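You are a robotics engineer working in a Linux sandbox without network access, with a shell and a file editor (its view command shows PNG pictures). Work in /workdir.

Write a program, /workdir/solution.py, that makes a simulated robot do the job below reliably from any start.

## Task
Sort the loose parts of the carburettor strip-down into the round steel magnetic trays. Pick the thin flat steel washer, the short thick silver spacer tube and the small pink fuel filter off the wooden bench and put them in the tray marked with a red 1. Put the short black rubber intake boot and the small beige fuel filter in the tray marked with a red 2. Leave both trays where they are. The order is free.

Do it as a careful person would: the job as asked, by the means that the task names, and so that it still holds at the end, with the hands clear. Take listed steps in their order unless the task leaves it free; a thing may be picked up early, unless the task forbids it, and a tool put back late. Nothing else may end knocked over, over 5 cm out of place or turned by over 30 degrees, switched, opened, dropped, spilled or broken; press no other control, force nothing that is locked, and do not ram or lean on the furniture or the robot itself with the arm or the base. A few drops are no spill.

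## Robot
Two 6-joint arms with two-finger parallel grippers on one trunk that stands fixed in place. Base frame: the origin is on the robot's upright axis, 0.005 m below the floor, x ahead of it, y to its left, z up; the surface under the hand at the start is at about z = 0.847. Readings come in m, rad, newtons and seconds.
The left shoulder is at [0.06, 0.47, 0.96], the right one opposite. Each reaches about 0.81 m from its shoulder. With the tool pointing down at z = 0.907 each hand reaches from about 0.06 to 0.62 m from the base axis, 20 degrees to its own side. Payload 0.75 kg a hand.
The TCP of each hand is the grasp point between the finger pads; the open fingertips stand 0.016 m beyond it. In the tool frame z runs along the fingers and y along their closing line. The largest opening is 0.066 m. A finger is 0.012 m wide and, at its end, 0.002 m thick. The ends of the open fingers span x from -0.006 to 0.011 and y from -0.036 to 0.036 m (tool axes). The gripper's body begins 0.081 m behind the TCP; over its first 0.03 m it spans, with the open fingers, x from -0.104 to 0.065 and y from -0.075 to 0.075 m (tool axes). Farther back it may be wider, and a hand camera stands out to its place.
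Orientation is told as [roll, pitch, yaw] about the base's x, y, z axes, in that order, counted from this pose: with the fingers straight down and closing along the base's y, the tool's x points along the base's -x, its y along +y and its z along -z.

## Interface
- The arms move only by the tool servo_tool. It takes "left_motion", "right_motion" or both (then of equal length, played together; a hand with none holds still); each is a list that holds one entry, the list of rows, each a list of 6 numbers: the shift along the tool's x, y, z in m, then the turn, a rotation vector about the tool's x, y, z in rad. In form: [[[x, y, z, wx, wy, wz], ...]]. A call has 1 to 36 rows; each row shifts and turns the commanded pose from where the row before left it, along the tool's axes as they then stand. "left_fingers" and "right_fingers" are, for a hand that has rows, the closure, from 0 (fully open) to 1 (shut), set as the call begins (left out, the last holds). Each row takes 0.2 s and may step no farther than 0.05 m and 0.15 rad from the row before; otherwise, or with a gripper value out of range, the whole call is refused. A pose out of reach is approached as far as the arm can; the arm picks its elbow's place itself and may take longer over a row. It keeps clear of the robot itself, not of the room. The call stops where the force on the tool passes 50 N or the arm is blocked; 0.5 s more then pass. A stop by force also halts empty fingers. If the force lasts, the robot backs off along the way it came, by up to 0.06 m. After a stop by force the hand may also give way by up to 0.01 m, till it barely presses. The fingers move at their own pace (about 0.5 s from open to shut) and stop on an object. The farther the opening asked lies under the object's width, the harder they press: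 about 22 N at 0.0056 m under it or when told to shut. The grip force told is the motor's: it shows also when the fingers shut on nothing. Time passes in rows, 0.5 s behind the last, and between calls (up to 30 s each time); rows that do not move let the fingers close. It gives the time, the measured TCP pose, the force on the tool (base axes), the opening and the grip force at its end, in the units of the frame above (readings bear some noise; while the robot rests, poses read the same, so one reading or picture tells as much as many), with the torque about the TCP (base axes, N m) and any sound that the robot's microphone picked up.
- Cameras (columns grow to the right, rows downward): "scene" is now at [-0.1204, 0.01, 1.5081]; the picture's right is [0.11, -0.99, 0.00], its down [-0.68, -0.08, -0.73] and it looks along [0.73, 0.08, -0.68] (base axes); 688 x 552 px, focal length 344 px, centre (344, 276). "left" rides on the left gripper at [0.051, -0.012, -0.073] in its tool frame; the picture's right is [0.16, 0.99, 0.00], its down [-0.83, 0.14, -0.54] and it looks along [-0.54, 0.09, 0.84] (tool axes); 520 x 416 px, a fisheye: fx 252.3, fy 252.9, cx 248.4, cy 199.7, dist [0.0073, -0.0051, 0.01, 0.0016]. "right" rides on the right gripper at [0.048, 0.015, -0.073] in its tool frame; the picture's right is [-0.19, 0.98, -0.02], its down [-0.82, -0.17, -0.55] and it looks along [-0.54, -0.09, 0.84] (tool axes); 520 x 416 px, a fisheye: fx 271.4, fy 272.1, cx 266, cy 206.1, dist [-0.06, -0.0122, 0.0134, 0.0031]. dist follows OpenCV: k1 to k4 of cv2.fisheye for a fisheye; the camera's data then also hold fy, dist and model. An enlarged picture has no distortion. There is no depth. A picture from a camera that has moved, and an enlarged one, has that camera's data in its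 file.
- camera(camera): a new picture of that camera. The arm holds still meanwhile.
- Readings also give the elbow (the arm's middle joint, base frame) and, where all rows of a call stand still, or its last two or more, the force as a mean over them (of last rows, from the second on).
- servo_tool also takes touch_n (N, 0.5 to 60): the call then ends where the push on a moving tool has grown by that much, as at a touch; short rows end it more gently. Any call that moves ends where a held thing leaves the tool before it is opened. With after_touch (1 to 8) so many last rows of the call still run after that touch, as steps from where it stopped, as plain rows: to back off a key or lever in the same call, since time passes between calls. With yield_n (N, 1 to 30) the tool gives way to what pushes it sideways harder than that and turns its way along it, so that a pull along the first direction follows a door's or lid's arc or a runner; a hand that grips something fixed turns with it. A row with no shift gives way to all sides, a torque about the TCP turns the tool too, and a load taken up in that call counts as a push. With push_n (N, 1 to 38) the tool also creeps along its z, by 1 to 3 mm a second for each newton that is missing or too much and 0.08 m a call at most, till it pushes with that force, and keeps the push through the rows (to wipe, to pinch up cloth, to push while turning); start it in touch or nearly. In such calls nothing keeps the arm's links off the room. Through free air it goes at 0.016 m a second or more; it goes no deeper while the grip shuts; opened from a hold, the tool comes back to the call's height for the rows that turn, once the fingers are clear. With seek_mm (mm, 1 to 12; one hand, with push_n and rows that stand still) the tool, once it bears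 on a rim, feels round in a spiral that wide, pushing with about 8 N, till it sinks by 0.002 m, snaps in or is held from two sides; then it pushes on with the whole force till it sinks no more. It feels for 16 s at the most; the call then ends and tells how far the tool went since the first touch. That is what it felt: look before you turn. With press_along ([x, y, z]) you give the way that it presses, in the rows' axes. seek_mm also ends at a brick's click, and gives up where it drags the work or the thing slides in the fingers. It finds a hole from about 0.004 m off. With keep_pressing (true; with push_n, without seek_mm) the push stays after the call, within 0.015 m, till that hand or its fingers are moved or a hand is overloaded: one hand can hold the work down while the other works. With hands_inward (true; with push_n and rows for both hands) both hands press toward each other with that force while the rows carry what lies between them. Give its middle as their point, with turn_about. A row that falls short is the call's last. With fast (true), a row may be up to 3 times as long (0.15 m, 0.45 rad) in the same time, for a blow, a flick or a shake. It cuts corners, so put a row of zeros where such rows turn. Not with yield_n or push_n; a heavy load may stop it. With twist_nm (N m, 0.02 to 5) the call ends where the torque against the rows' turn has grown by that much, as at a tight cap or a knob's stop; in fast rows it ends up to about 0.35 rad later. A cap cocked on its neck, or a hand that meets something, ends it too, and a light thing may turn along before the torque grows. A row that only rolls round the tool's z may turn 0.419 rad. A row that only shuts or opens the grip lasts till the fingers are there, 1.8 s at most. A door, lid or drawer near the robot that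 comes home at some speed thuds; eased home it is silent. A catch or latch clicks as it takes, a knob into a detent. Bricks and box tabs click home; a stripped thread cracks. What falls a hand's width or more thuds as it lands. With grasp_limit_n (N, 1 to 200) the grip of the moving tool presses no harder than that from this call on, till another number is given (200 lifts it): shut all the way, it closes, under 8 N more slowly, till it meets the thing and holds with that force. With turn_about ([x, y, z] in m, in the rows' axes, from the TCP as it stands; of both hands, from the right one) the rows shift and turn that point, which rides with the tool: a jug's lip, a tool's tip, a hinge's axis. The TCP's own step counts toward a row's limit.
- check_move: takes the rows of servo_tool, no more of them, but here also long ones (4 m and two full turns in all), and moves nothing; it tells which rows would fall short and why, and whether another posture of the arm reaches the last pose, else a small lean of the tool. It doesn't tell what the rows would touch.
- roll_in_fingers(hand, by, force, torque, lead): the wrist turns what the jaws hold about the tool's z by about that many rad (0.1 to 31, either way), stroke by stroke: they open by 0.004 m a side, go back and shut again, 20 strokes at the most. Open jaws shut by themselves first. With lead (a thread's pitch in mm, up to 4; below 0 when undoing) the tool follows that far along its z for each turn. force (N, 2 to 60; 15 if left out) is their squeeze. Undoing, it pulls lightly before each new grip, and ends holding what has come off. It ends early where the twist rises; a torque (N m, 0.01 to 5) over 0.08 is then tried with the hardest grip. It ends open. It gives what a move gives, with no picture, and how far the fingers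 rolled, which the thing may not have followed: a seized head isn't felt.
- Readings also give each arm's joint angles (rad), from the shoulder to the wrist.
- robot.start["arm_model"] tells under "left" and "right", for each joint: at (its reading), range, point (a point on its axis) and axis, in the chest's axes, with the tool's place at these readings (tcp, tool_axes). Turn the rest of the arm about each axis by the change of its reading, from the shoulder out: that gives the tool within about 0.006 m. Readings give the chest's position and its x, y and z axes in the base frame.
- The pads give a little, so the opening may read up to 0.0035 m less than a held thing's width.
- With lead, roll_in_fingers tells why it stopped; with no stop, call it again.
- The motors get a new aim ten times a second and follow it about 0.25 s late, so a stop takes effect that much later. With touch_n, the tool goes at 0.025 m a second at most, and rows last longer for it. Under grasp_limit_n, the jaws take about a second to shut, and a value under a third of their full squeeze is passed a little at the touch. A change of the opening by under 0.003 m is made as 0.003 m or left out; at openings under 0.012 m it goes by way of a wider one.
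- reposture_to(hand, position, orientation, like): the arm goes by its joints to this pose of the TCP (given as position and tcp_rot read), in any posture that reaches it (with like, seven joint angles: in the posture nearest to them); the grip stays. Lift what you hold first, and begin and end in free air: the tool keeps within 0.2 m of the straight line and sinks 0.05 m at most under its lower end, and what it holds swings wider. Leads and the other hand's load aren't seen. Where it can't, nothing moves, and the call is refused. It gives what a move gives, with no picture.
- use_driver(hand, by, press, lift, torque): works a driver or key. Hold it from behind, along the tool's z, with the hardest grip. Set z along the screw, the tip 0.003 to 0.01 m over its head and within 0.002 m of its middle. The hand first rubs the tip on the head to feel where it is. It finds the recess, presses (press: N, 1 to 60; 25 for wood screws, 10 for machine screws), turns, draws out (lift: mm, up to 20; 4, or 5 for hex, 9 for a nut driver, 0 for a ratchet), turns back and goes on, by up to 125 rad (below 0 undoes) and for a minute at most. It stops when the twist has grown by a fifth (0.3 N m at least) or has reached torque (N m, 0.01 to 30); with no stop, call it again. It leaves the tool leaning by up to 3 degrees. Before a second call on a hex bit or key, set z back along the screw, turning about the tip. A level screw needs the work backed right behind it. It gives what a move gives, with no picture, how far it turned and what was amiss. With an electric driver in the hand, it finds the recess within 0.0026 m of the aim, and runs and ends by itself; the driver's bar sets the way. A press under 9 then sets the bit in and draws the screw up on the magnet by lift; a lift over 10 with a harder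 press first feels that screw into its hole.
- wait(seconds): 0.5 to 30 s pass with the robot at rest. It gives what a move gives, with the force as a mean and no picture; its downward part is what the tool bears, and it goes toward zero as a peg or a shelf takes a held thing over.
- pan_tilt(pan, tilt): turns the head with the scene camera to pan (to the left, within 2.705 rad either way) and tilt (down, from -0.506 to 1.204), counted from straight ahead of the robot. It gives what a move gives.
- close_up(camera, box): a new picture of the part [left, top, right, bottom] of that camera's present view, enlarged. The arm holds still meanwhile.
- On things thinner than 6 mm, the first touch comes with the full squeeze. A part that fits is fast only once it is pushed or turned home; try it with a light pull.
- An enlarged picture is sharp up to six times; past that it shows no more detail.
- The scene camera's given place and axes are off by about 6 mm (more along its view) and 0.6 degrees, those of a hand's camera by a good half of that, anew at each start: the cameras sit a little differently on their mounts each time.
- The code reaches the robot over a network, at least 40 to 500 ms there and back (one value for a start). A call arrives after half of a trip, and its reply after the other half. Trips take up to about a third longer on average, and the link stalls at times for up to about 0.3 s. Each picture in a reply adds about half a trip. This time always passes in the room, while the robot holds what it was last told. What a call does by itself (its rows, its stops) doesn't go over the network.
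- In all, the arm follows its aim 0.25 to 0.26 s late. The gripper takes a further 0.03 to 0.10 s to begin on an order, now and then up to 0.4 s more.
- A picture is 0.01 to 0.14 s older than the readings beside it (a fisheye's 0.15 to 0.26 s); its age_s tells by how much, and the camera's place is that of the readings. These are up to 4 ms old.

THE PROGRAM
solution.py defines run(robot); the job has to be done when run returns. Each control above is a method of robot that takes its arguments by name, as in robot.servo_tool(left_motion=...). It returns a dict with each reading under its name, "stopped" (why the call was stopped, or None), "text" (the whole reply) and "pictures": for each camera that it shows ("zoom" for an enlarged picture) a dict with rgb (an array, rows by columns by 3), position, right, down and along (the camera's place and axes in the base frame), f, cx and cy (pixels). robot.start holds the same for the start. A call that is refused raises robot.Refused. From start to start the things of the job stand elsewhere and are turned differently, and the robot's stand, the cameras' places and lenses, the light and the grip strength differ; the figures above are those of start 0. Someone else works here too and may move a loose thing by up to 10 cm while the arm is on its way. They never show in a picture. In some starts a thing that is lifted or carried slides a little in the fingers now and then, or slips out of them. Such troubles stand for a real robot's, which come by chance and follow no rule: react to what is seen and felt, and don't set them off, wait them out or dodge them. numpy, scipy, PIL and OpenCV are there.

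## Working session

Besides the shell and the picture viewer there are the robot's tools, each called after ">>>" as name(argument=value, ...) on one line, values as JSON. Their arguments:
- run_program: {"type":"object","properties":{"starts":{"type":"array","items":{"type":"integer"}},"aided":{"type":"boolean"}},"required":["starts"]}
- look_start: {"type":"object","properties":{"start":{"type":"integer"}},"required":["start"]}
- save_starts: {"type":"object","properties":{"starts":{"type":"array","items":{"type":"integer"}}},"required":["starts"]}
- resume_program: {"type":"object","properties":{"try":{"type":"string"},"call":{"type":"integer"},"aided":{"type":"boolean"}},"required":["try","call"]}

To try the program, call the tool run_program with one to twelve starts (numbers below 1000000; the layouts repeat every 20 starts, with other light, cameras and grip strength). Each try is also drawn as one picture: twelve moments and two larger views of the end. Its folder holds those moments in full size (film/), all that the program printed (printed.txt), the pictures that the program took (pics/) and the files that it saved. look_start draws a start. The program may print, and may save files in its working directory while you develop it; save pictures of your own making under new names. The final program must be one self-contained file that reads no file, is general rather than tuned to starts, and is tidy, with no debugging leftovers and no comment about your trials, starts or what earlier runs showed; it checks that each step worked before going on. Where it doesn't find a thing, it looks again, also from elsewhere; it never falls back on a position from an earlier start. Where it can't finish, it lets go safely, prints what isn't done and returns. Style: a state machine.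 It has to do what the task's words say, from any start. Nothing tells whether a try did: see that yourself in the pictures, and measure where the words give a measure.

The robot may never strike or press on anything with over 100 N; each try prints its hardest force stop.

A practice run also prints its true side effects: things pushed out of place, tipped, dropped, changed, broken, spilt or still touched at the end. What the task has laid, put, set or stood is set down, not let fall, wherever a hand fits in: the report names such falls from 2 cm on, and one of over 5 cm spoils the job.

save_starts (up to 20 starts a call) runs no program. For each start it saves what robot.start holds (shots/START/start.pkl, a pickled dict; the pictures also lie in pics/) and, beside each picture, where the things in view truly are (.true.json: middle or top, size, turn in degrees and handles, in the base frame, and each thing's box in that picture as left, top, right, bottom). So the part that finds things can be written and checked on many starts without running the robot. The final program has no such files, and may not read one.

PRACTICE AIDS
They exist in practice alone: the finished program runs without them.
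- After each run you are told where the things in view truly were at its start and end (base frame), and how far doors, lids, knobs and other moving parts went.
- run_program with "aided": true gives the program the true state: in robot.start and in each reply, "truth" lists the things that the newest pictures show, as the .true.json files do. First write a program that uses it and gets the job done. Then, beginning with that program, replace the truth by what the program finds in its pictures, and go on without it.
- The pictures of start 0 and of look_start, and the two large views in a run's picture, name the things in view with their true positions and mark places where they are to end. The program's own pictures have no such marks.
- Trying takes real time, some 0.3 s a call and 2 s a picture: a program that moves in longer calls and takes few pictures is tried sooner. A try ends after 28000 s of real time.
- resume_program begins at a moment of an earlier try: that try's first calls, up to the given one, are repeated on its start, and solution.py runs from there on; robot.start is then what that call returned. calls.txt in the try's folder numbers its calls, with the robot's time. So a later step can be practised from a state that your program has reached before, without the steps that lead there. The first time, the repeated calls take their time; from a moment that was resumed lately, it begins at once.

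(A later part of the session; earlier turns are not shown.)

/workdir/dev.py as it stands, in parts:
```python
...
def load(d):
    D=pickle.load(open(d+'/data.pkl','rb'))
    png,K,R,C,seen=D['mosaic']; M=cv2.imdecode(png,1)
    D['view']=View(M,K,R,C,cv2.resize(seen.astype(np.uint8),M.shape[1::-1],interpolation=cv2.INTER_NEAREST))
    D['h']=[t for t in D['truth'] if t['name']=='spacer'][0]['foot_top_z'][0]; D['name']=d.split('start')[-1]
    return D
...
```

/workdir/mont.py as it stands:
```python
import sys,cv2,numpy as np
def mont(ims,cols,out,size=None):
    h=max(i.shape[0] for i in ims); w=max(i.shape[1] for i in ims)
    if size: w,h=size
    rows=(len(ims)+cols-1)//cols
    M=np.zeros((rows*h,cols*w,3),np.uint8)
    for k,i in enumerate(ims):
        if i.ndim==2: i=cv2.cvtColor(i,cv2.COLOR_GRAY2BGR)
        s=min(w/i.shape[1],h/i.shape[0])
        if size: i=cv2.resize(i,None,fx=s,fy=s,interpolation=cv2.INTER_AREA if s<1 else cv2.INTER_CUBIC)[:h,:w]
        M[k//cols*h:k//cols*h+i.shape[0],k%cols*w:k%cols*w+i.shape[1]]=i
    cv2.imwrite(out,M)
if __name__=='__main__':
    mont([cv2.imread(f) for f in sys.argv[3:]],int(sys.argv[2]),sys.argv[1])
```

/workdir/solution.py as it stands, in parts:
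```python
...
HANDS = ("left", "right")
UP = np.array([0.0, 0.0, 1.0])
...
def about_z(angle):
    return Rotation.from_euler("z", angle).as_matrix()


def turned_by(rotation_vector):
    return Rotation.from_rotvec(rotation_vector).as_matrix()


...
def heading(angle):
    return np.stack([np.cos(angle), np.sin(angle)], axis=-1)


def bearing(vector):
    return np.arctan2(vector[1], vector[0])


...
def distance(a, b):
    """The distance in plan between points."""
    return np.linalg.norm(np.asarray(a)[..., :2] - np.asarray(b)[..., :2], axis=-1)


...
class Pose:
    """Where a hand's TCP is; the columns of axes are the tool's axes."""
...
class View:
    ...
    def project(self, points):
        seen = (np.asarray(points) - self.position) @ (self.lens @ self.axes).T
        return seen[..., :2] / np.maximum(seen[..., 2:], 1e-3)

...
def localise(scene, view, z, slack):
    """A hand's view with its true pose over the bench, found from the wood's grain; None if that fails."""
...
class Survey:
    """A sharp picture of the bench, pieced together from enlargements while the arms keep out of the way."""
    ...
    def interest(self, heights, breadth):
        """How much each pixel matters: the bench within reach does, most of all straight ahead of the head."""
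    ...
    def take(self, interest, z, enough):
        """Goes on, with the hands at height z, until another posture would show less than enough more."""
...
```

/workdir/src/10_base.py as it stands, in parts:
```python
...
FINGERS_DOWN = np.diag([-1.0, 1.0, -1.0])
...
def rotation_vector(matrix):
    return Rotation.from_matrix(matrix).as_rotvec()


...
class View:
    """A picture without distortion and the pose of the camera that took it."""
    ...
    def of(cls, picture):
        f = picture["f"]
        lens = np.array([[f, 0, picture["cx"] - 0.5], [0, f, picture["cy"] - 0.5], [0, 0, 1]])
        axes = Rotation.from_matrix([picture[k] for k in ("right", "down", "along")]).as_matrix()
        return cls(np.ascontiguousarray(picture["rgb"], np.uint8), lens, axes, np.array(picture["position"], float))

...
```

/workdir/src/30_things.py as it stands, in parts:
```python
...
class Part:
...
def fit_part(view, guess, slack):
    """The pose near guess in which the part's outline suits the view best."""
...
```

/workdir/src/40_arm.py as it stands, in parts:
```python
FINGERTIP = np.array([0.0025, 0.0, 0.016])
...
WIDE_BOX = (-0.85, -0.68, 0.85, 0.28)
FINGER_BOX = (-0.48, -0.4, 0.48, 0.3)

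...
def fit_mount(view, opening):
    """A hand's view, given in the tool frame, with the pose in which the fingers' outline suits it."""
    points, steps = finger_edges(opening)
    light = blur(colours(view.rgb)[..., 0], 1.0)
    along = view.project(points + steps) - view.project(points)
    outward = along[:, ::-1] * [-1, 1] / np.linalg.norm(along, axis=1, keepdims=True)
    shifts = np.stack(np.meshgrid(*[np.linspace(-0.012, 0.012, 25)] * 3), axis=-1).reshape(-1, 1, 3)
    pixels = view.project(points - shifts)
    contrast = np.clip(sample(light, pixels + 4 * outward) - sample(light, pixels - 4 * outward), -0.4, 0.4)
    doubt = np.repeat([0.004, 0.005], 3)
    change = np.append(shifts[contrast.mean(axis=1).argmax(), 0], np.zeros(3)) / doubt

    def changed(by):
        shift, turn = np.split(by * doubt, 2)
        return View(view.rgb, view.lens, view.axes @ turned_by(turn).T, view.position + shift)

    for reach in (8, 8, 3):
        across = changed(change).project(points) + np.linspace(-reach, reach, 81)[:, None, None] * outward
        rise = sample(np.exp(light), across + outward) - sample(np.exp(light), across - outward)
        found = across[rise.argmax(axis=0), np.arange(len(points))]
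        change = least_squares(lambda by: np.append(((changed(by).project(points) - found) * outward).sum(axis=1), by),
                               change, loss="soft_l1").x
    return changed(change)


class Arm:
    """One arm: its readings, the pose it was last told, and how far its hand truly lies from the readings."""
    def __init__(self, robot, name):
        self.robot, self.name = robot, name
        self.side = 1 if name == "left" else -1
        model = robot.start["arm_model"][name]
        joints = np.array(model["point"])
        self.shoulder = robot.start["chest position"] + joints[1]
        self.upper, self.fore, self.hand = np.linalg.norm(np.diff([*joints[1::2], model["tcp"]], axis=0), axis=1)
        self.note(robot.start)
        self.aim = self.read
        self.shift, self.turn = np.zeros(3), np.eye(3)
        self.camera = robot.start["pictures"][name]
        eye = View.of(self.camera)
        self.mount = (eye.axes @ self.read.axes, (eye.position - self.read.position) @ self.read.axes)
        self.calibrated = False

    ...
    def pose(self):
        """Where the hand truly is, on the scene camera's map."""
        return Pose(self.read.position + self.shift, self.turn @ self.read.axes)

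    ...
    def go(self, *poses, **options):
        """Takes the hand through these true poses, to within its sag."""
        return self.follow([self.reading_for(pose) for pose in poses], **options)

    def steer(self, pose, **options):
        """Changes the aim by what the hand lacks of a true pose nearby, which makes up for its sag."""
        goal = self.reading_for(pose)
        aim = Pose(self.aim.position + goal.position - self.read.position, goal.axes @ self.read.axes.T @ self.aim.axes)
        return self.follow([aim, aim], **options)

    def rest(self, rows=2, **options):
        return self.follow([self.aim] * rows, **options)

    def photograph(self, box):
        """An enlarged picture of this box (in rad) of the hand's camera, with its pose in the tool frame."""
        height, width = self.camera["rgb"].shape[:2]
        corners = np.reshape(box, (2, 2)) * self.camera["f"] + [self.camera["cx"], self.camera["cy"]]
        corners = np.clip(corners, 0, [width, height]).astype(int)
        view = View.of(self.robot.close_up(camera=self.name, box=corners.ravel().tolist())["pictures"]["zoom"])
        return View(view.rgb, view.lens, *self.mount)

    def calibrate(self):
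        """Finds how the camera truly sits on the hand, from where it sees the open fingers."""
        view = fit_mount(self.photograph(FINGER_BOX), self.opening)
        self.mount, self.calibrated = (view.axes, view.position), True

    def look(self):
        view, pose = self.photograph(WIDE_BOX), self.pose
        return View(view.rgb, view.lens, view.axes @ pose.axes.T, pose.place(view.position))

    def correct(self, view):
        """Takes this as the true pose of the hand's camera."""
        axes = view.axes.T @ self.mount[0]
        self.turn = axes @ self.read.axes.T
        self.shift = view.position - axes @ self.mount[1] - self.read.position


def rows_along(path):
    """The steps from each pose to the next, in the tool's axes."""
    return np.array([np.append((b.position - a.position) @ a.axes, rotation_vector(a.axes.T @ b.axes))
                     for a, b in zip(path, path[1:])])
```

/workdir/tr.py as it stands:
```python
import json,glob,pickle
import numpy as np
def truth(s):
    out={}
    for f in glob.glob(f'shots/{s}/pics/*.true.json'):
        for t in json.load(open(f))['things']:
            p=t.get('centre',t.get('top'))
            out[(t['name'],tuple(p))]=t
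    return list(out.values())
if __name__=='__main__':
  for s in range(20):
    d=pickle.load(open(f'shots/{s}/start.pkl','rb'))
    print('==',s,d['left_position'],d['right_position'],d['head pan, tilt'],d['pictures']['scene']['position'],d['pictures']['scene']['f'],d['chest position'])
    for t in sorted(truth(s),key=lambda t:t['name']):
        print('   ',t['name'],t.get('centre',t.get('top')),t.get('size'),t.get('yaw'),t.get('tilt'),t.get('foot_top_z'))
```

>>> run_program(starts=[0,3], aided=true)

```text
start 0: the program ran to its end; ended at 59 s after 58 calls; force stops 0; side effects: none; picture: runs/006_start0/film.png
truly, at the start (base frame, m): steel washer middle [0.568, 0.244, 0.848], turned -68.0 degrees; magnetic tray 1 top [0.464, 0.071, 0.858], turned -95.0 degrees; intake boot middle [0.418, -0.075, 0.865], turned -40.0 degrees; magnetic tray 2 top [0.582, -0.176, 0.858], turned 85.0 degrees; spacer middle [0.616, 0.205, 0.859], turned -134.0 degrees; fuel filter middle [0.445, 0.254, 0.858], turned 48.0 degrees; fuel filter middle [0.379, -0.154, 0.858], turned -150.0 degrees; magnetic tray middle [0.464, 0.071, 0.865], turned -95.0 degrees; magnetic tray middle [0.582, -0.176, 0.863], turned 85.0 degrees; jet spanner middle [0.649, 0.091, 0.849], turned -1.0 degrees; brass brush middle [0.652, 0.043, 0.859], turned -4.0 degrees
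truly, at the end (base frame, m): steel washer middle [0.569, 0.244, 0.848], turned -67.0 degrees; magnetic tray 1 top [0.464, 0.071, 0.858], turned -95.0 degrees; intake boot middle [0.418, -0.075, 0.865], turned -40.0 degrees; magnetic tray 2 top [0.582, -0.176, 0.858], turned 85.0 degrees; spacer middle [0.616, 0.205, 0.859], turned -134.0 degrees; fuel filter middle [0.445, 0.254, 0.858], turned 48.0 degrees; fuel filter middle [0.379, -0.154, 0.858], turned -150.0 degrees; jet spanner middle [0.649, 0.091, 0.849], turned -1.0 degrees; magnetic tray middle [0.464, 0.071, 0.865], turned -95.0 degrees; cross-head screwdriver middle [0.822, 0.235, 0.86], turned 179.0 degrees; flat screwdriver middle [0.825, 0.174, 0.86], turned 174.0 degrees; brass brush middle [0.652, 0.043, 0.859], turned -4.0 degrees; float bowl middle [0.643, 0.526, 0.864], turned -87.0 degrees; grease brush middle [0.716, -0.012, 0.852], turned -7.0 degrees; measuring jug middle [0.554, -0.499, 0.915], turned -166.0 degrees; float bowl middle [0.639, 0.596, 0.864], turned -87.0 degrees
truly, parts that move: choke lever turns from 0 (shut) to 72 (open) degrees: -0 at the start, -0 to -0 on the way, -0 at the end; third drain screw turns from 0 (shut) to 360 (open) degrees: 0 at the start, 0 to 0 on the way, 0 at the end; throttle lever turns from 0 (shut) to 55 (open) degrees: -0 at the start, -0 to -0 on the way, -0 at the end
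r 0.571 pitch 0.15
hover err [-26.   14.2 -72.2] [ 1.1 -1.3  3.4] jump [-13.4  13.4   1. ] [ 0.6 -1.2  3.8] lag [-1.4  0.7 -4.1] [ 0.5 -0.1 -0.4] w [-0.5  0.3] 0.72
low err [ -2.2  -0.7 -15.5] [0.5 0.2 0.2] jump [-0.  -0.4  0.2] [ 0.2  0.1 -0.1] lag [-0.6  0.3 -0. ] [ 0.7  0.  -0. ] w [ 0.1 -0.1] 0.76
stopped in row 7 (left hand): the force on the tool changed by as much as was asked; the commanded pose now lies on the row's line, as far along as the tool got
touch err [-0.5 -0.9 -1.4] [-0.1 -0.2 -0.4] jump [0.3 0.2 0.3] [ 0.  -0.  -0.1] lag [-1.3 -0.8  0.2] [ 0.5 -0.2 -0.4] w [0.2 0.2] 0.81
closed 0.0 [-18.7, 9.0, -2.0]
lifted 0.0
hover err [ -9.1  -2.  -60.5] [0.3 1.5 0.2] jump [-0.3 -0.6 -0.6] [-0.  -0.   0.2] lag [ 1.1 -1.7  9.3] [0.3 1.5 0. ] w [ 0.6 -0.5] 0.69
low err [ -4.    0.1 -25.9] [ 0.2 -0.4 -0. ] jump [0.1 0.6 0.1] [-0.1  0.   0. ] lag [ 0.6 -2.2  3. ] [ 0.6  1.1 -0. ] w [-0.3  0. ] 0.73
stopped in row 8 (left hand): the force on the tool changed by as much as was asked; the commanded pose now lies on the row's line, as far along as the tool got
touch err [ 0.9  1.1 -2. ] [-0.1 -0.2 -0.1] jump [0.1 0.  0.2] [ 0.  -0.  -0.1] lag [ 0.6 -0.6 -0.1] [ 0.6  0.6 -0.1] w [0.2 0.3] 0.8
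closed 0.0 [-14.1, 7.0, -2.9]
lifted 0.0
hover err [-10.7  -1.5 -60.9] [0.5 2.4 0.3] jump [-0.1 -0.4 -0.1] [0.2 0.1 0.2] lag [ 0.2 -1.4  8.4] [0.4 2.3 0.1] w [-0.3 -0.2] 0.71
low err [ -0.4   1.3 -17.3] [-0.1  0.2 -0.3] jump [-0.2  0.2  0.5] [-0.2  0.  -0.2] lag [ 3.2 -0.2 10.3] [ 0.4  2.5 -0.1] w [0.2 0.1] 0.74
stopped in row 10 (left hand): the force on the tool changed by as much as was asked; the commanded pose now lies on the row's line, as far along as the tool got
touch err [-0.8 -0.2 -7.4] [-0.  -1.2 -0.1] jump [ 0.1 -0.1  0.1] [-0.1 -0.1  0. ] lag [ 1.4 -0.  -0.3] [ 0.5  1.1 -0.3] w [0.1 0. ] 0.78
closed 0.0 [-13.3, 7.0, 1.3]
lifted 0.0

start 3: the program ran to its end; ended at 78 s after 79 calls; force stops 0; side effects: none; picture: runs/006_start3/film.png
truly, at the start (base frame, m): steel washer middle [0.33, 0.374, 0.88], turned 88.0 degrees; magnetic tray 1 top [0.385, 0.253, 0.89], turned -173.0 degrees; intake boot middle [0.43, -0.103, 0.898], turned -51.0 degrees; magnetic tray 2 top [0.599, -0.059, 0.89], turned 93.0 degrees; spacer middle [0.36, 0.449, 0.891], turned -74.0 degrees; fuel filter middle [0.628, 0.357, 0.89], turned 51.0 degrees; fuel filter middle [0.547, -0.2, 0.89], turned 87.0 degrees; magnetic tray middle [0.385, 0.253, 0.897], turned -173.0 degrees; jet spanner middle [0.606, 0.25, 0.881], turned -31.0 degrees; magnetic tray middle [0.599, -0.059, 0.895], turned 93.0 degrees; float bowl middle [0.569, 0.672, 0.896], turned -78.0 degrees; cross-head screwdriver middle [0.8, 0.402, 0.892], turned -172.0 degrees; brass brush middle [0.709, 0.193, 0.89], turned 9.0 degrees; flat screwdriver middle [0.813, 0.34, 0.892], turned -177.0 degrees
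truly, at the end (base frame, m): steel washer middle [0.334, 0.366, 0.88], turned 92.0 degrees; magnetic tray 1 top [0.385, 0.253, 0.89], turned -173.0 degrees; intake boot middle [0.43, -0.103, 0.898], turned -51.0 degrees; magnetic tray 2 top [0.599, -0.059, 0.89], turned 93.0 degrees; spacer middle [0.36, 0.449, 0.891], turned -74.0 degrees; fuel filter middle [0.628, 0.357, 0.89], turned 51.0 degrees; fuel filter middle [0.547, -0.2, 0.89], turned 87.0 degrees; magnetic tray middle [0.385, 0.253, 0.897], turned -173.0 degrees; jet spanner middle [0.606, 0.25, 0.881], turned -31.0 degrees; measuring jug middle [0.614, -0.387, 0.951], turned -142.0 degrees; float bowl middle [0.569, 0.672, 0.896], turned -78.0 degrees; cross-head screwdriver middle [0.8, 0.402, 0.892], turned -172.0 degrees; brass brush middle [0.709, 0.193, 0.89], turned 9.0 degrees; flat screwdriver middle [0.813, 0.34, 0.892], turned -177.0 degrees; float bowl middle [0.555, 0.744, 0.896], turned -78.0 degrees
truly, parts that move: choke lever turns from 0 (shut) to 72 (open) degrees: -0 at the start, -0 to -0 on the way, -0 at the end; throttle lever turns from 0 (shut) to 55 (open) degrees: -0 at the start, -0 to -0 on the way, -0 at the end; fourth drain screw turns from 0 (shut) to 360 (open) degrees: 0 at the start, 0 to 0 on the way, 0 at the end; third drain screw turns from 0 (shut) to 360 (open) degrees: 0 at the start, 0 to 0 on the way, 0 at the end
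r 0.294 pitch 0
hover err [-10.8  -0.1 -72.3] [ 0.8 -0.7 -1. ] jump [-9.3  0.7  3.6] [ 0.6  0.1 -0.9] lag [-1.3 -1.1 -5.7] [ 0.2 -0.7 -0.1] w [-0.2 -0.2] 0.73
low err [ -1.4   0.7 -19.7] [-0.1 -0.5 -0.3] jump [-0.2  0.1  0.1] [-0.  -0.  -0.2] lag [-2.6 -0.5 -5.5] [ 0.1 -1.2 -0.1] w [ 0.  -0.1] 0.77
stopped in row 7 (left hand): the force on the tool changed by as much as was asked; the commanded pose now lies on the row's line, as far along as the tool got
touch err [0.  0.3 4.4] [-0.2 -0.   0. ] jump [-0.7  0.   0.9] [-0.1 -0.3 -0.1] lag [-1.9  0.1 -0. ] [-0.  -0.8 -0. ] w [0.1 0.3] 0.86
closed 0.0151 [-6.3, 3.2, 1.6]
lifted 0.0151
hover err [  2.1   0.1 -71.7] [ 0.  -0.6  0.3] jump [ 1.3 -0.1 -1.1] [0.1 0.2 0.3] lag [-2.6 -1.9 -0.6] [-0.1 -0.8  0. ] w [ 2.5 -3. ] 0.75
low err [ -1.5   0.5 -21.9] [-0.  -0.9 -0.1] jump [-0.6  0.   0.6] [-0.   0.  -0.1] lag [-3.3 -1.4 -3.2] [-0.1 -1.8  0.1] w [-0.1 -0. ] 0.77
stopped in row 7 (left hand): the force on the tool changed by as much as was asked; the commanded pose now lies on the row's line, as far along as the tool got
touch err [0.1 0.8 4.4] [-0.1  0.5 -0.1] jump [-0.2 -0.   0.6] [-0.1 -0.1 -0.1] lag [-3.5 -0.3  0. ] [-0.2 -1.4  0. ] w [0.1 0.1] 0.85
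closed 0.0151 [-4.0, 1.0, 0.0]
lifted 0.0151
hover err [ -1.9   1.4 -71.6] [ 0.  -0.   0.3] jump [ 0.3 -0.2 -1.1] [0.1 0.2 0.3] lag [-4.5 -0.5 -0.5] [-0.1 -0.2  0. ] w [ 1.4 -2.9] 0.73
low err [ -0.2   0.1 -23. ] [-0.2 -0.8 -0.4] jump [-0.   0.1  0.2] [-0.  -0.1 -0.2] lag [-4.9 -0.6 -3.7] [-0.3 -0.9 -0.1] w [ 0.2 -0.2] 0.77
stopped in row 7 (left hand): the force on the tool changed by as much as was asked; the commanded pose now lies on the row's line, as far along as the tool got
touch err [-1.5 -0.2  4.4] [0.1 0.2 0.1] jump [-0.1  0.3  0.6] [-0.1  0.  -0.1] lag [-6.2 -0.7 -0.2] [-0.1 -0.8  0.3] w [0.1 0.2] 0.85
closed 0.0155 [1.9, 1.3, 12.3]
lifted 0.0155
```

```bash
cd /workdir && grep close_up runs/006_start3/calls.txt | tr '\n' ';'; echo; grep close_up runs/006_start0/calls.txt | tr '\n' ';'; ls runs/006_start3/pics/*.png | tail -16 | tr '\n' ' '; python3 mont.py v/a.png 3 $(ls runs/006_start3/pics/*zoom.png | tail -3) $(ls runs/006_start0/pics/*zoom.png | tail -11 | head -3)
```

```text
4 8.7 s close_up;5 8.9 s close_up;6 9.1 s close_up;7 9.2 s close_up;8 9.4 s close_up;9 9.6 s close_up;10 9.7 s close_up;11 9.9 s close_up;12 10.1 s close_up;13 10.2 s close_up;14 10.4 s close_up;15 10.6 s close_up;16 10.8 s close_up;17 10.9 s close_up;18 11.1 s close_up;19 11.3 s close_up;20 11.4 s close_up;21 11.6 s close_up;22 11.8 s close_up;23 12.0 s close_up;27 15.2 s close_up;28 15.4 s close_up;29 15.6 s close_up;30 15.7 s close_up;31 15.9 s close_up;37 23.6 s close_up;38 23.9 s close_up;40 26.3 s close_up;43 30.1 s close_up;47 34.7 s close_up;52 42.0 s close_up;54 44.4 s close_up;57 48.4 s close_up;61 52.7 s close_up;66 60.5 s close_up;68 62.9 s close_up;71 67.0 s close_up;75 71.5 s close_up;
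4 9.3 s close_up;5 9.4 s close_up;6 9.5 s close_up;7 9.7 s close_up;8 9.8 s close_up;9 9.9 s close_up;10 10.0 s close_up;11 10.1 s close_up;12 10.2 s close_up;13 10.3 s close_up;17 13.2 s close_up;18 13.3 s close_up;19 13.4 s close_up;22 18.3 s close_up;23 18.6 s close_up;25 21.1 s close_up;28 24.8 s close_up;32 29.0 s close_up;35 31.8 s close_up;37 34.2 s close_up;40 38.5 s close_up;44 42.8 s close_up;47 45.7 s close_up;49 48.1 s close_up;52 52.3 s close_up;56 56.6 s close_up;runs/006_start3/pics/033_zoom.png runs/006_start3/pics/036_scene.png runs/006_start3/pics/037_scene.png runs/006_start3/pics/040_zoom.png runs/006_start3/pics/041_zoom.png runs/006_start3/pics/043_zoom.png runs/006_start3/pics/047_zoom.png runs/006_start3/pics/051_zoom.png runs/006_start3/pics/058_zoom.png runs/006_start3/pics/060_zoom.png runs/006_start3/pics/064_zoom.png runs/006_start3/pics/068_zoom.png runs/006_start3/pics/075_zoom.png runs/006_start3/pics/077_zoom.png runs/006_start3/pics/081_zoom.png runs/006_start3/pics/085_zoom.png 
```

View /workdir/v/a.png

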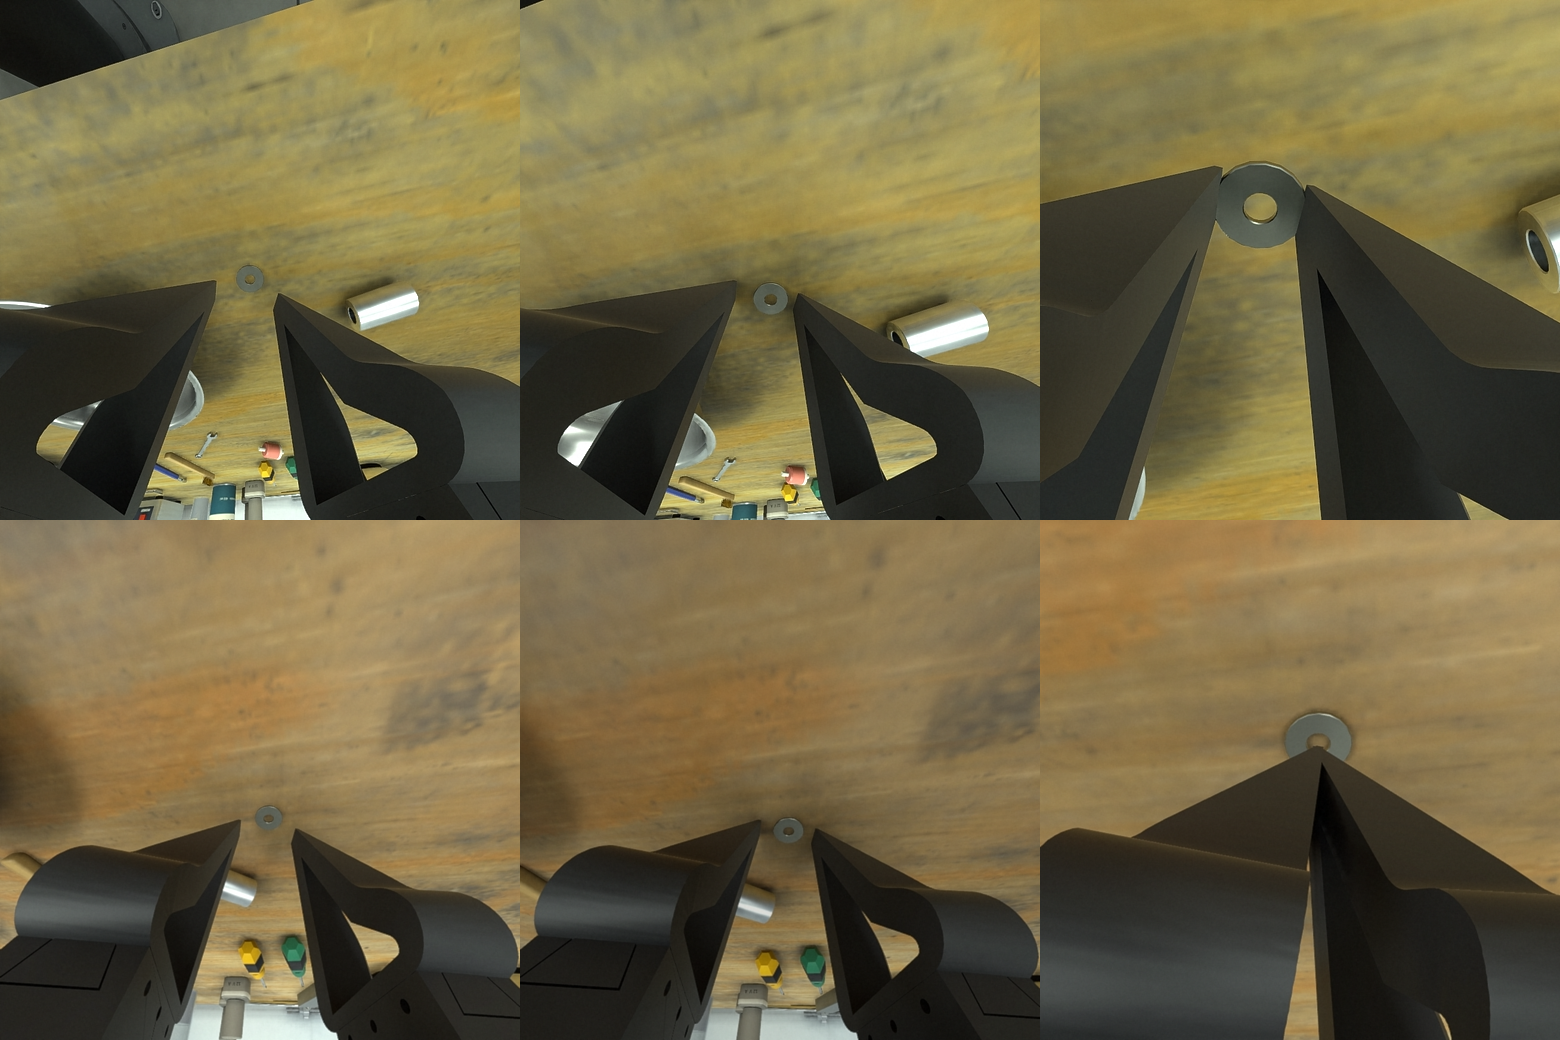

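```bash
cd /workdir && cat > t12.py <<'E'
from dev import *
import json
np.set_printoptions(precision=2,suppress=True)
class R: pass
def pic(f):
    j=json.load(open(f[:-4]+'.json')); j['rgb']=cv2.imread(f)[:,:,::-1]; return j
for s,fs in ((3,[('040',.066),('051',.0151),('068',.0151),('085',.0155),('043',.03),('041',.066)]),):
    r=R(); r.start=pickle.load(open(f'shots/{s}/start.pkl','rb')); a=Arm(r,'left')
    M=None
    for n,w in fs:
        j=pic(f'runs/006_start{s}/pics/{n}_zoom.png'); 
        v=View.of(j); v=View(v.rgb,v.lens,*a.mount); u=fit_mount(v,w)
        print(n,(u.position-v.position)*1e3,np.degrees(rotation_vector(u.axes.T@v.axes)))
        M=M or (u.axes,u.position)
        if w<.02:
            F=FINGERS_DOWN
            q=View(v.rgb,v.lens,M[0]@F,F@M[1])
            p=fit_part(q,Part('washer',np.zeros(2),-.016,True),.01); print('   washer',p.xy*1e3,p.size,p.score)
E
cat runs/006_start3/pics/040_zoom.json; python3 t12.py; python3 -c "
from tr import *
for t in truth(3): print(t['name'],t['size'],t.get('foot_top_z'))
"
```

```text
{"position": [0.2947, 0.3797, 1.0384], "right": [0.1052, 0.9923, 0.0642], "down": [0.7824, -0.1225, 0.6106], "along": [0.6139, -0.014, -0.7893], "f": 463.3, "cx": 260.5, "cy": 290.6, "age_s": 0.21}040 [0.28 0.3  0.2 ] [ 1.06 -1.39  1.76]
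051 [-5.29  0.03  5.23] [ 0.31  0.04 -0.22]
   washer [ 0.35 -1.99] 0.9673693421649452 0.7201504427344526
068 [-5.3  -0.05  5.27] [ 0.22  0.04 -0.19]
   washer [ 0.44 -1.96] 0.964958905658739 0.7288843543362906
085 [-8.49  2.2  14.69] [0.07 0.01 1.17]
   washer [-1.79 -1.85] 0.9906570648243263 0.7209746874281947
043 [-4.74 -0.29  4.03] [ 0.08  0.   -0.09]
041 [-4.45  1.91  0.62] [ 2.52  0.09 -0.27]
steel washer [0.018, 0.018, 0.002] [0.879, 0.881]
magnetic tray 1 [0.078, 0.078] None
intake boot [0.045, 0.037, 0.037] [0.879, 0.916]
magnetic tray 2 [0.078, 0.078] None
spacer [0.033, 0.023, 0.023] [0.879, 0.902]
fuel filter [0.049, 0.021, 0.021] [0.879, 0.901]
fuel filter [0.049, 0.021, 0.021] [0.879, 0.901]
magnetic tray [0.145, 0.141, 0.036] [0.879, 0.915]
jet spanner [0.112, 0.015, 0.004] [0.879, 0.883]
magnetic tray [0.145, 0.141, 0.032] [0.879, 0.911]
float bowl [0.072, 0.064, 0.057] [0.853, 0.939]
cross-head screwdriver [0.195, 0.025, 0.029] [0.873, 0.911]
brass brush [0.178, 0.013, 0.021] [0.879, 0.9]
flat screwdriver [0.195, 0.025, 0.029] [0.873, 0.911]
```

```bash
cd /workdir && python3 mont.py v/a.png 2 runs/006_start3/pics/040_zoom.png runs/006_start3/pics/041_zoom.png
```

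```text
(no output)
```

View /workdir/v/a.png

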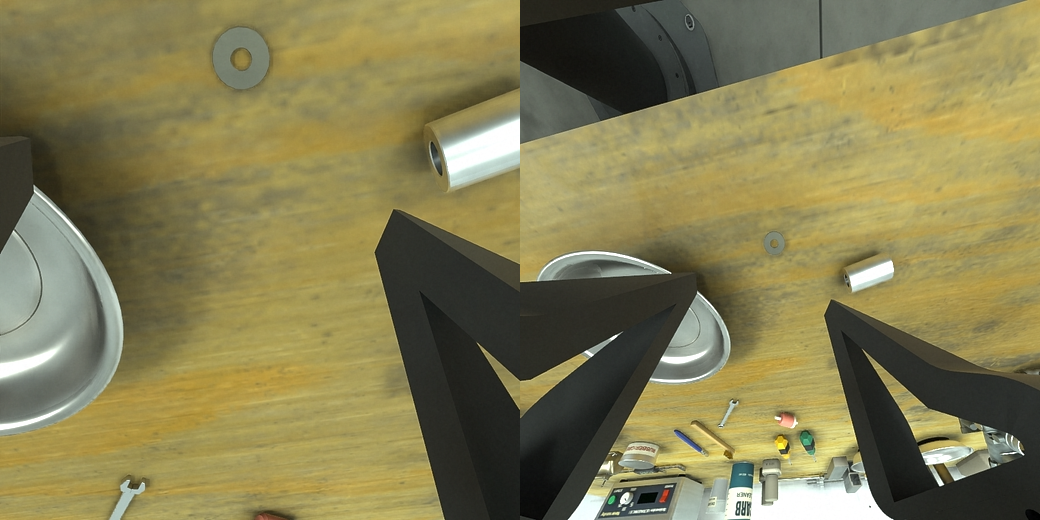

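```bash
cd /workdir && python3 - <<'E'
s=open('src/40_arm.py').read()
s=s.replace('''    """A hand's view, given in the tool frame, with the pose in which the fingers' outline suits it."""''','''    """A hand's view with the pose in the tool frame that suits the fingers' outline, and the share that fits."""''')
s=s.replace('''    for reach in (8, 8, 3):''','''    for reach in (6, 4, 4):''')
s=s.replace('''        change = least_squares(lambda by: np.append(((changed(by).project(points) - found) * outward).sum(axis=1), by),
                               change, loss="soft_l1").x
    return changed(change)''','''        fit = least_squares(lambda by: np.append(((changed(by).project(points) - found) * outward).sum(axis=1), by),
                            change, loss="soft_l1")
        change = fit.x
    return changed(change), np.mean(np.abs(fit.fun[:-6]) < 1)''')
s=s.replace('self.calibrated = False','self.mount_fit = 0.0')
s=s.replace('''        """Finds how the camera truly sits on the hand, from where it sees the open fingers."""
        view = fit_mount(self.photograph(FINGER_BOX), self.opening)
        self.mount, self.calibrated = (view.axes, view.position), True
''','''        """Finds how the camera truly sits on the hand, from where it sees the empty fingers."""
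        if self.mount_fit < 0.85:
            self.rest(3, opening=0.04)
            view, fit = fit_mount(self.photograph(FINGER_BOX), self.opening)
            if fit > max(self.mount_fit, 0.6):
                self.mount, self.mount_fit = (view.axes, view.position), fit
''')
s=s.replace('FINGER_BOX = (-0.48, -0.4, 0.48, 0.3)','FINGER_BOX = (-0.52, -0.42, 0.52, 0.32)')
open('src/40_arm.py','w').write(s)
E
cat > exp3.py <<'E'


def hand_pose(point, closing, pitch):
    axes = about_z(closing - np.pi / 2) @ turned_by([0, -pitch, 0]) @ FINGERS_DOWN
    return Pose(point + UP*.005*abs(np.sin(pitch)) - axes @ FINGERTIP, axes)

def run(robot):
    np.set_printoptions(precision=1,suppress=True,linewidth=200)
    arms=[Arm(robot,h) for h in HANDS]
    top=max(1.15,*[a.read.position[2] for a in arms])
    sv=Survey(robot,arms,robot.start['pictures']['scene'])
    scene=sv.take(sv.interest((.83,.99),.35),top,.03)
    T=robot.camera(camera='scene')['truth']+robot.start['truth']
    import pickle
    pickle.dump(dict(mosaic=(cv2.imencode('.png',scene.rgb)[1],scene.lens,scene.axes,scene.position,sv.seen),truth=T,hand=[]),open('data.pkl','wb'))
    t=[t for t in T if t['name']=='steel washer'][0]; z=t['foot_top_z'][0]
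    w=fit_part(scene,Part('washer',np.array(t['centre'][:2]),z,True),.03)
    a=min(arms,key=lambda a:distance(a.shoulder,w.xy)); az=bearing(w.xy-a.shoulder[:2])
    pitch=max(0,np.arcsin((distance(a.shoulder,w.xy)-.54)/.2)) if distance(a.shoulder,w.xy)>.54 else 0
    G=lambda h:hand_pose(np.append(w.xy,z+h),az+np.pi/2,pitch)
    def see(tag,slack=.01):
        nonlocal w
        v=localise(scene,a.look(),z,.05 if tag=='hover' else .015)
        if v is None: print(tag,'nolocal'); return
        a.correct(v); n=fit_part(v,w,slack); d=n.xy-w.xy
        if n.score>.4: w=n
    E=lambda:((a.pose.position-G(0).position)@about_z(az)*1e3,np.degrees(rows_along([G(0),a.pose])[0,3:5]))
    a.go(hand_pose(np.append(a.shoulder[:2]+.42*heading(az),top),az+np.pi/2,0),G(.12),G(.07),G(.07))
    m=a.mount[1]; a.calibrate(); print('r',distance(a.shoulder,w.xy).round(3),'cal',(a.mount[1]-m)*1e3,a.mount_fit)
    for press,pitch in ((3,pitch),(0,pitch),(3,max(pitch,.45))):
        a.go(G(.09),G(.07),G(.07))
        see('hover',.03)
        a.steer(G(.02),opening=.03); see('low')
        a.steer(G(.006),step=.006)
        o=dict(push_n=press,press_along=list(-a.aim.axes[2])) if press else {}
        if press: s=a.rest(6,**o)
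        else: s=a.steer(G(-.005),step=.004)
        e=E(); 
        a.rest(4,opening=0,**o); c=a.opening; f=a.reply[a.name+'_force']
        a.go(G(.035),step=.01); print(press,round(pitch,2),*e,f,'closed',c,'lifted',a.opening,s); a.photograph(FINGER_BOX)
        if a.opening>.008:
            a.steer(G(.008)); a.steer(G(0))
        a.rest(3,opening=.035)
E
cat src/*.py exp3.py > solution.py
```

```text
(no output)
```

>>> run_program(starts=[0,8,10,14], aided=true)

```text
start 0: the program ran to its end; ended at 66 s after 61 calls; force stops 1, the hardest at 50 N; side effects: the hand isn't clear of washer; picture: runs/007_start0/film.png
truly, at the start (base frame, m): steel washer middle [0.568, 0.244, 0.848], turned -68.0 degrees; magnetic tray 1 top [0.464, 0.071, 0.858], turned -95.0 degrees; intake boot middle [0.418, -0.075, 0.865], turned -40.0 degrees; magnetic tray 2 top [0.582, -0.176, 0.858], turned 85.0 degrees; spacer middle [0.616, 0.205, 0.859], turned -134.0 degrees; fuel filter middle [0.445, 0.254, 0.858], turned 48.0 degrees; fuel filter middle [0.379, -0.154, 0.858], turned -150.0 degrees; magnetic tray middle [0.464, 0.071, 0.865], turned -95.0 degrees; magnetic tray middle [0.582, -0.176, 0.863], turned 85.0 degrees; jet spanner middle [0.649, 0.091, 0.849], turned -1.0 degrees; brass brush middle [0.652, 0.043, 0.859], turned -4.0 degrees
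truly, at the end (base frame, m): steel washer middle [0.569, 0.245, 0.848], turned -87.0 degrees; magnetic tray 1 top [0.464, 0.071, 0.858], turned -95.0 degrees; intake boot middle [0.418, -0.075, 0.865], turned -40.0 degrees; magnetic tray 2 top [0.582, -0.176, 0.858], turned 85.0 degrees; spacer middle [0.616, 0.205, 0.859], turned -134.0 degrees; fuel filter middle [0.445, 0.254, 0.858], turned 48.0 degrees; fuel filter middle [0.379, -0.154, 0.858], turned -150.0 degrees; jet spanner middle [0.649, 0.091, 0.849], turned -1.0 degrees; magnetic tray middle [0.464, 0.071, 0.865], turned -95.0 degrees; cross-head screwdriver middle [0.822, 0.235, 0.86], turned 179.0 degrees; flat screwdriver middle [0.825, 0.174, 0.86], turned 174.0 degrees; brass brush middle [0.652, 0.043, 0.859], turned -4.0 degrees; float bowl middle [0.643, 0.526, 0.864], turned -87.0 degrees; grease brush middle [0.716, -0.012, 0.852], turned -7.0 degrees; measuring jug middle [0.554, -0.499, 0.915], turned -166.0 degrees; float bowl middle [0.639, 0.596, 0.864], turned -87.0 degrees
truly, parts that move: choke lever turns from 0 (shut) to 72 (open) degrees: -0 at the start, -0 to -0 on the way, -0 at the end; third drain screw turns from 0 (shut) to 360 (open) degrees: 0 at the start, 0 to 0 on the way, 0 at the end; throttle lever turns from 0 (shut) to 55 (open) degrees: -0 at the start, -0 to -0 on the way, -0 at the end
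r 0.571 cal [ 0.4  0.6 -2.2] 1.0
3 0.15 [ 0.3 -0.8  0.5] [ 0.2 -0.1] [11.8, -6.3, 1.8] closed 0.012 lifted 0.012 None
0 0.15 [1.2 0.2 0.4] [-0.1 -0.2] [-8.7, 4.5, 8.0] closed 0.0147 lifted 0.0147 None
3 0.45 [ 1.7 -2.   1. ] [ 0.  -0.2] [-9.5, 4.1, 7.8] closed 0.0147 lifted 0.0147 None

start 8: the program ran to its end; ended at 66 s after 65 calls; force stops 0; side effects: the hand isn't clear of washer; picture: runs/007_start8/film.png
truly, at the start (base frame, m): steel washer middle [0.41, 0.199, 0.957], turned -102.0 degrees; magnetic tray 1 top [0.398, 0.049, 0.968], turned -177.0 degrees; intake boot middle [0.36, -0.121, 0.976], turned 84.0 degrees; magnetic tray 2 top [0.6, -0.058, 0.968], turned -89.0 degrees; spacer middle [0.373, 0.271, 0.969], turned 75.0 degrees; fuel filter middle [0.606, 0.247, 0.968], turned 6.0 degrees; fuel filter middle [0.377, -0.224, 0.968], turned -118.0 degrees; magnetic tray middle [0.398, 0.049, 0.976], turned -177.0 degrees; hardened old gasket middle [0.661, -0.403, 0.957]; jet spanner middle [0.673, 0.227, 0.958], turned 35.0 degrees; magnetic tray middle [0.6, -0.058, 0.974], turned -89.0 degrees; measuring jug middle [0.707, -0.557, 1.031], turned -112.0 degrees
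truly, at the end (base frame, m): steel washer middle [0.417, 0.199, 0.957], turned -104.0 degrees; magnetic tray 1 top [0.398, 0.049, 0.968], turned -177.0 degrees; intake boot middle [0.36, -0.121, 0.976], turned 84.0 degrees; magnetic tray 2 top [0.6, -0.058, 0.968], turned -89.0 degrees; spacer middle [0.373, 0.271, 0.969], turned 75.0 degrees; fuel filter middle [0.606, 0.247, 0.968], turned 6.0 degrees; fuel filter middle [0.377, -0.224, 0.968], turned -118.0 degrees; magnetic tray middle [0.398, 0.049, 0.976], turned -177.0 degrees; jet spanner middle [0.673, 0.227, 0.958], turned 35.0 degrees; magnetic tray middle [0.6, -0.058, 0.974], turned -89.0 degrees; brass brush middle [0.79, 0.121, 0.969], turned 37.0 degrees; grease brush middle [0.774, 0.013, 0.961], turned -1.0 degrees; cross-head screwdriver middle [0.863, 0.302, 0.97], turned -175.0 degrees; flat screwdriver middle [0.874, 0.234, 0.97], turned 180.0 degrees; measuring jug middle [0.707, -0.557, 1.031], turned -112.0 degrees; hardened old gasket middle [0.661, -0.403, 0.957]
truly, parts that move: choke lever turns from 0 (shut) to 72 (open) degrees: -0 at the start, -0 to -0 on the way, -0 at the end; throttle lever turns from 0 (shut) to 55 (open) degrees: -0 at the start, -0 to -0 on the way, -0 at the end; fourth drain screw turns from 0 (shut) to 360 (open) degrees: 0 at the start, 0 to 0 on the way, 0 at the end; third drain screw turns from 0 (shut) to 360 (open) degrees: 0 at the start, 0 to 0 on the way, 0 at the end
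r 0.435 cal [ 6.4 -1.6 -3.6] 1.0
3 0 [ 0.3 -0.3 -0.1] [ 0.  -0.4] [4.0, -4.1, 14.1] closed 0.0167 lifted 0.0167 None
0 0 [-0.1  0.8  0.2] [-0.1 -1. ] [2.4, -2.6, 3.8] closed 0.0166 lifted 0.0166 None
3 0.45 [0.6 1.2 0.1] [-0.1 -0.5] [2.8, -3.2, 9.5] closed 0.0164 lifted 0.0164 None

start 10: the program ran to its end; ended at 103 s after 61 calls; force stops 0; side effects: the hand isn't clear of washer; picture: runs/007_start10/film.png
truly, at the start (base frame, m): steel washer middle [0.506, 0.109, 0.87], turned 125.0 degrees; magnetic tray 1 top [0.333, -0.057, 0.88], turned -42.0 degrees; intake boot middle [0.276, -0.21, 0.888], turned -149.0 degrees; magnetic tray 2 top [0.466, -0.246, 0.88], turned -90.0 degrees; spacer middle [0.446, 0.155, 0.881], turned -174.0 degrees; fuel filter middle [0.456, 0.224, 0.88], turned -128.0 degrees; fuel filter middle [0.577, -0.245, 0.88], turned 141.0 degrees; magnetic tray middle [0.333, -0.057, 0.887], turned -42.0 degrees; magnetic tray middle [0.466, -0.246, 0.885], turned -90.0 degrees; jet spanner middle [0.545, 0.121, 0.871], turned -22.0 degrees; brass brush middle [0.623, 0.037, 0.88], turned -37.0 degrees; grease tin lid middle [0.681, -0.133, 0.899], turned -112.0 degrees; grease tin middle [0.681, -0.133, 0.886], turned -112.0 degrees
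truly, at the end (base frame, m): steel washer middle [0.509, 0.121, 0.87], turned 116.0 degrees; magnetic tray 1 top [0.333, -0.057, 0.88], turned -42.0 degrees; intake boot middle [0.276, -0.21, 0.888], turned -149.0 degrees; magnetic tray 2 top [0.466, -0.246, 0.88], turned -90.0 degrees; spacer middle [0.446, 0.155, 0.881], turned -174.0 degrees; fuel filter middle [0.456, 0.224, 0.88], turned -128.0 degrees; fuel filter middle [0.577, -0.245, 0.88], turned 141.0 degrees; jet spanner middle [0.546, 0.121, 0.871], turned -22.0 degrees; brass brush middle [0.623, 0.037, 0.88], turned -37.0 degrees; flat screwdriver middle [0.773, 0.137, 0.882], turned -179.0 degrees; cross-head screwdriver middle [0.761, 0.2, 0.882], turned -174.0 degrees; magnetic tray middle [0.333, -0.057, 0.887], turned -42.0 degrees; grease brush middle [0.686, -0.067, 0.874], turned 1.0 degrees; grease tin lid middle [0.681, -0.133, 0.899], turned -112.0 degrees; grease tin middle [0.681, -0.133, 0.886], turned -112.0 degrees; measuring jug middle [0.609, -0.59, 0.942], turned -111.0 degrees
truly, parts that move: choke lever turns from 0 (shut) to 72 (open) degrees: -0 at the start, -0 to -0 on the way, -0 at the end; throttle lever turns from 0 (shut) to 55 (open) degrees: -0 at the start, -0 to -0 on the way, -0 at the end; second drain screw turns from 0 (shut) to 360 (open) degrees: -0 at the start, -0 to -0 on the way, -0 at the end; third drain screw turns from 0 (shut) to 360 (open) degrees: 0 at the start, 0 to 0 on the way, 0 at the end; fourth drain screw turns from 0 (shut) to 360 (open) degrees: 0 at the start, 0 to 0 on the way, 0 at the end
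r 0.574 cal [-2.2 -1.2  6.9] 1.0
3 0.17 [-1.3 -0.9 -0.2] [ 0.1 -0.5] [11.1, -8.5, 8.0] closed 0.0149 lifted 0.0149 None
0 0.17 [0.4 0.4 0.1] [-0.  -0.5] [-15.5, 13.0, 2.8] closed 0.0149 lifted 0.0149 None
3 0.45 [0.6 0.3 1.2] [-0.2 -0.9] [1.5, -1.2, 16.6] closed 0.0 lifted 0.0 None

start 14: the program ran to its end; ended at 77 s after 60 calls; force stops 0; side effects: the hand isn't clear of washer; picture: runs/007_start14/film.png
truly, at the start (base frame, m): steel washer middle [0.514, 0.187, 0.836], turned -132.0 degrees; magnetic tray 1 top [0.392, 0.152, 0.846], turned 27.0 degrees; intake boot middle [0.548, -0.09, 0.853], turned 161.0 degrees; magnetic tray 2 top [0.567, 0.029, 0.846], turned -89.0 degrees; spacer middle [0.392, 0.39, 0.846], turned -168.0 degrees; fuel filter middle [0.621, 0.302, 0.845], turned 57.0 degrees; fuel filter middle [0.581, -0.166, 0.845], turned 167.0 degrees; magnetic tray middle [0.392, 0.152, 0.852], turned 27.0 degrees; jet spanner middle [0.566, 0.214, 0.837], turned -24.0 degrees; magnetic tray middle [0.567, 0.029, 0.851], turned -89.0 degrees; grease brush middle [0.721, 0.092, 0.839], turned -1.0 degrees
truly, at the end (base frame, m): steel washer middle [0.518, 0.18, 0.836], turned -136.0 degrees; magnetic tray 1 top [0.392, 0.152, 0.846], turned 27.0 degrees; intake boot middle [0.548, -0.09, 0.853], turned 161.0 degrees; magnetic tray 2 top [0.567, 0.029, 0.846], turned -89.0 degrees; spacer middle [0.392, 0.39, 0.846], turned -168.0 degrees; fuel filter middle [0.621, 0.302, 0.845], turned 57.0 degrees; fuel filter middle [0.581, -0.166, 0.845], turned 167.0 degrees; jet spanner middle [0.566, 0.214, 0.837], turned -24.0 degrees; magnetic tray middle [0.392, 0.152, 0.852], turned 27.0 degrees; magnetic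 tray middle [0.567, 0.029, 0.851], turned -89.0 degrees; grease brush middle [0.721, 0.092, 0.839], turned -1.0 degrees; brass brush middle [0.75, 0.183, 0.846], turned -4.0 degrees; flat screwdriver middle [0.811, 0.286, 0.847], turned 179.0 degrees; cross-head screwdriver middle [0.802, 0.347, 0.847], turned -176.0 degrees; grease tin middle [0.749, -0.027, 0.851], turned -130.0 degrees; grease tin lid middle [0.749, -0.027, 0.864], turned -130.0 degrees
truly, parts that move: fourth drain screw turns from 0 (shut) to 360 (open) degrees: 0 at the start, 0 to 0 on the way, 0 at the end; choke lever turns from 0 (shut) to 72 (open) degrees: -0 at the start, -0 to -0 on the way, -0 at the end
r 0.531 cal [1.1 1.1 0.9] 0.95
3 0 [-0.  -0.7 -0.8] [ 0.  -0.2] [-4.9, 4.5, 7.4] closed 0.0146 lifted 0.0146 None
0 0 [4.  0.3 7.7] [-0.1 -1.8] [8.0, -5.7, 3.9] closed 0.0 lifted 0.0 None
3 0.45 [-0.   0.9 -0.4] [ 0.  -0.5] [-4.8, 3.4, 9.4] closed 0.0 lifted 0.0 None
```

```bash
cd /workdir && cat runs/007_start0/calls.txt | tr '\n' ';' | cut -c1-1600; echo; cat runs/007_start10/calls.txt | tr '\n' ';' | cut -c1-1600; f(){ ls runs/007_start$1/pics/*zoom.png | tail -9 | awk 'NR%3==0'; }; python3 - <<E
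from mont import *
fs="""$(f 0; f 8; f 10; f 14)""".split()
mont([cv2.imread(f)[60:380,100:420] for f in fs],6,'v/a.png',(260,260))
E
```

```text
1 4.7 s servo_tool;2 9.1 s servo_tool;3 9.2 s camera;4 9.3 s close_up;5 9.4 s close_up;6 9.5 s close_up;7 9.7 s close_up;8 9.8 s close_up;9 9.9 s close_up;10 10.0 s close_up;11 10.1 s close_up;12 10.2 s close_up;13 10.3 s close_up;14 12.0 s servo_tool;15 13.0 s servo_tool;16 13.1 s camera;17 13.2 s close_up;18 13.3 s close_up;19 14.4 s servo_tool;20 15.3 s servo_tool;21 15.4 s camera;22 15.5 s camera;23 20.1 s servo_tool;24 21.5 s servo_tool;25 21.5 s close_up;26 22.9 s servo_tool;27 22.9 s close_up;28 25.6 s servo_tool;29 25.7 s close_up;30 27.6 s servo_tool;31 29.4 s servo_tool;32 30.2 s servo_tool;33 31.6 s servo_tool;34 31.7 s close_up;35 32.7 s servo_tool;36 33.6 s servo_tool;37 35.0 s servo_tool;38 36.6 s servo_tool;39 36.6 s close_up;40 39.0 s servo_tool;41 39.0 s close_up;42 41.7 s servo_tool;43 43.3 s servo_tool;44 44.8 s servo_tool;45 46.6 s servo_tool;46 46.6 s close_up;47 47.7 s servo_tool;48 48.6 s servo_tool;49 50.0 s servo_tool;50 51.6 s servo_tool;51 51.6 s close_up;52 53.8 s servo_tool;53 53.9 s close_up;54 56.5 s servo_tool;55 58.2 s servo_tool;56 60.6 s servo_tool;57 62.1 s servo_tool;58 62.2 s close_up;59 63.2 s servo_tool;60 64.2 s servo_tool;61 65.5 s servo_tool;

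1 5.8 s servo_tool;2 10.6 s servo_tool;3 11.2 s camera;4 12.0 s close_up;5 12.8 s close_up;6 13.7 s close_up;7 14.5 s close_up;8 15.3 s close_up;9 16.1 s close_up;10 16.9 s close_up;11 17.7 s close_up;12 18.7 s close_up;13 21.1 s servo_tool;14 22.7 s servo_tool;15 23.2 s camera;16 24.0 s close_up;17 24.8 s close_up;18 25.6 s close_up;19 26.4 s close_up;20 28.1 s servo_tool;21 29.7 s servo_tool;22 30.3 s camera;23 31.2 s close_up;24 32.0 s camera;25 37.9 s servo_tool;26 39.8 s servo_tool;27 40.5 s close_up;28 42.4 s servo_tool;29 43.0 s close_up;30 46.2 s servo_tool;31 46.7 s close_up;32 49.3 s servo_tool;33 51.5 s servo_tool;34 54.4 s servo_tool;35 56.2 s servo_tool;36 56.8 s close_up;37 58.4 s servo_tool;38 59.8 s servo_tool;39 62.2 s servo_tool;40 64.3 s servo_tool;41 64.8 s close_up;42 67.4 s servo_tool;43 68.0 s close_up;44 70.9 s servo_tool;45 73.3 s servo_tool;46 75.5 s servo_tool;47 77.8 s servo_tool;48 78.3 s close_up;49 80.1 s servo_tool;50 81.5 s servo_tool;51 83.4 s servo_tool;52 85.8 s servo_tool;53 86.4 s close_up;54 89.5 s servo_tool;55 90.0 s close_up;56 93.2 s servo_tool;57 95.6 s servo_tool;58 97.6 s servo_tool;59 99.6 s servo_tool;60 100.3 s close_up;61 102.4 s servo_tool;
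```

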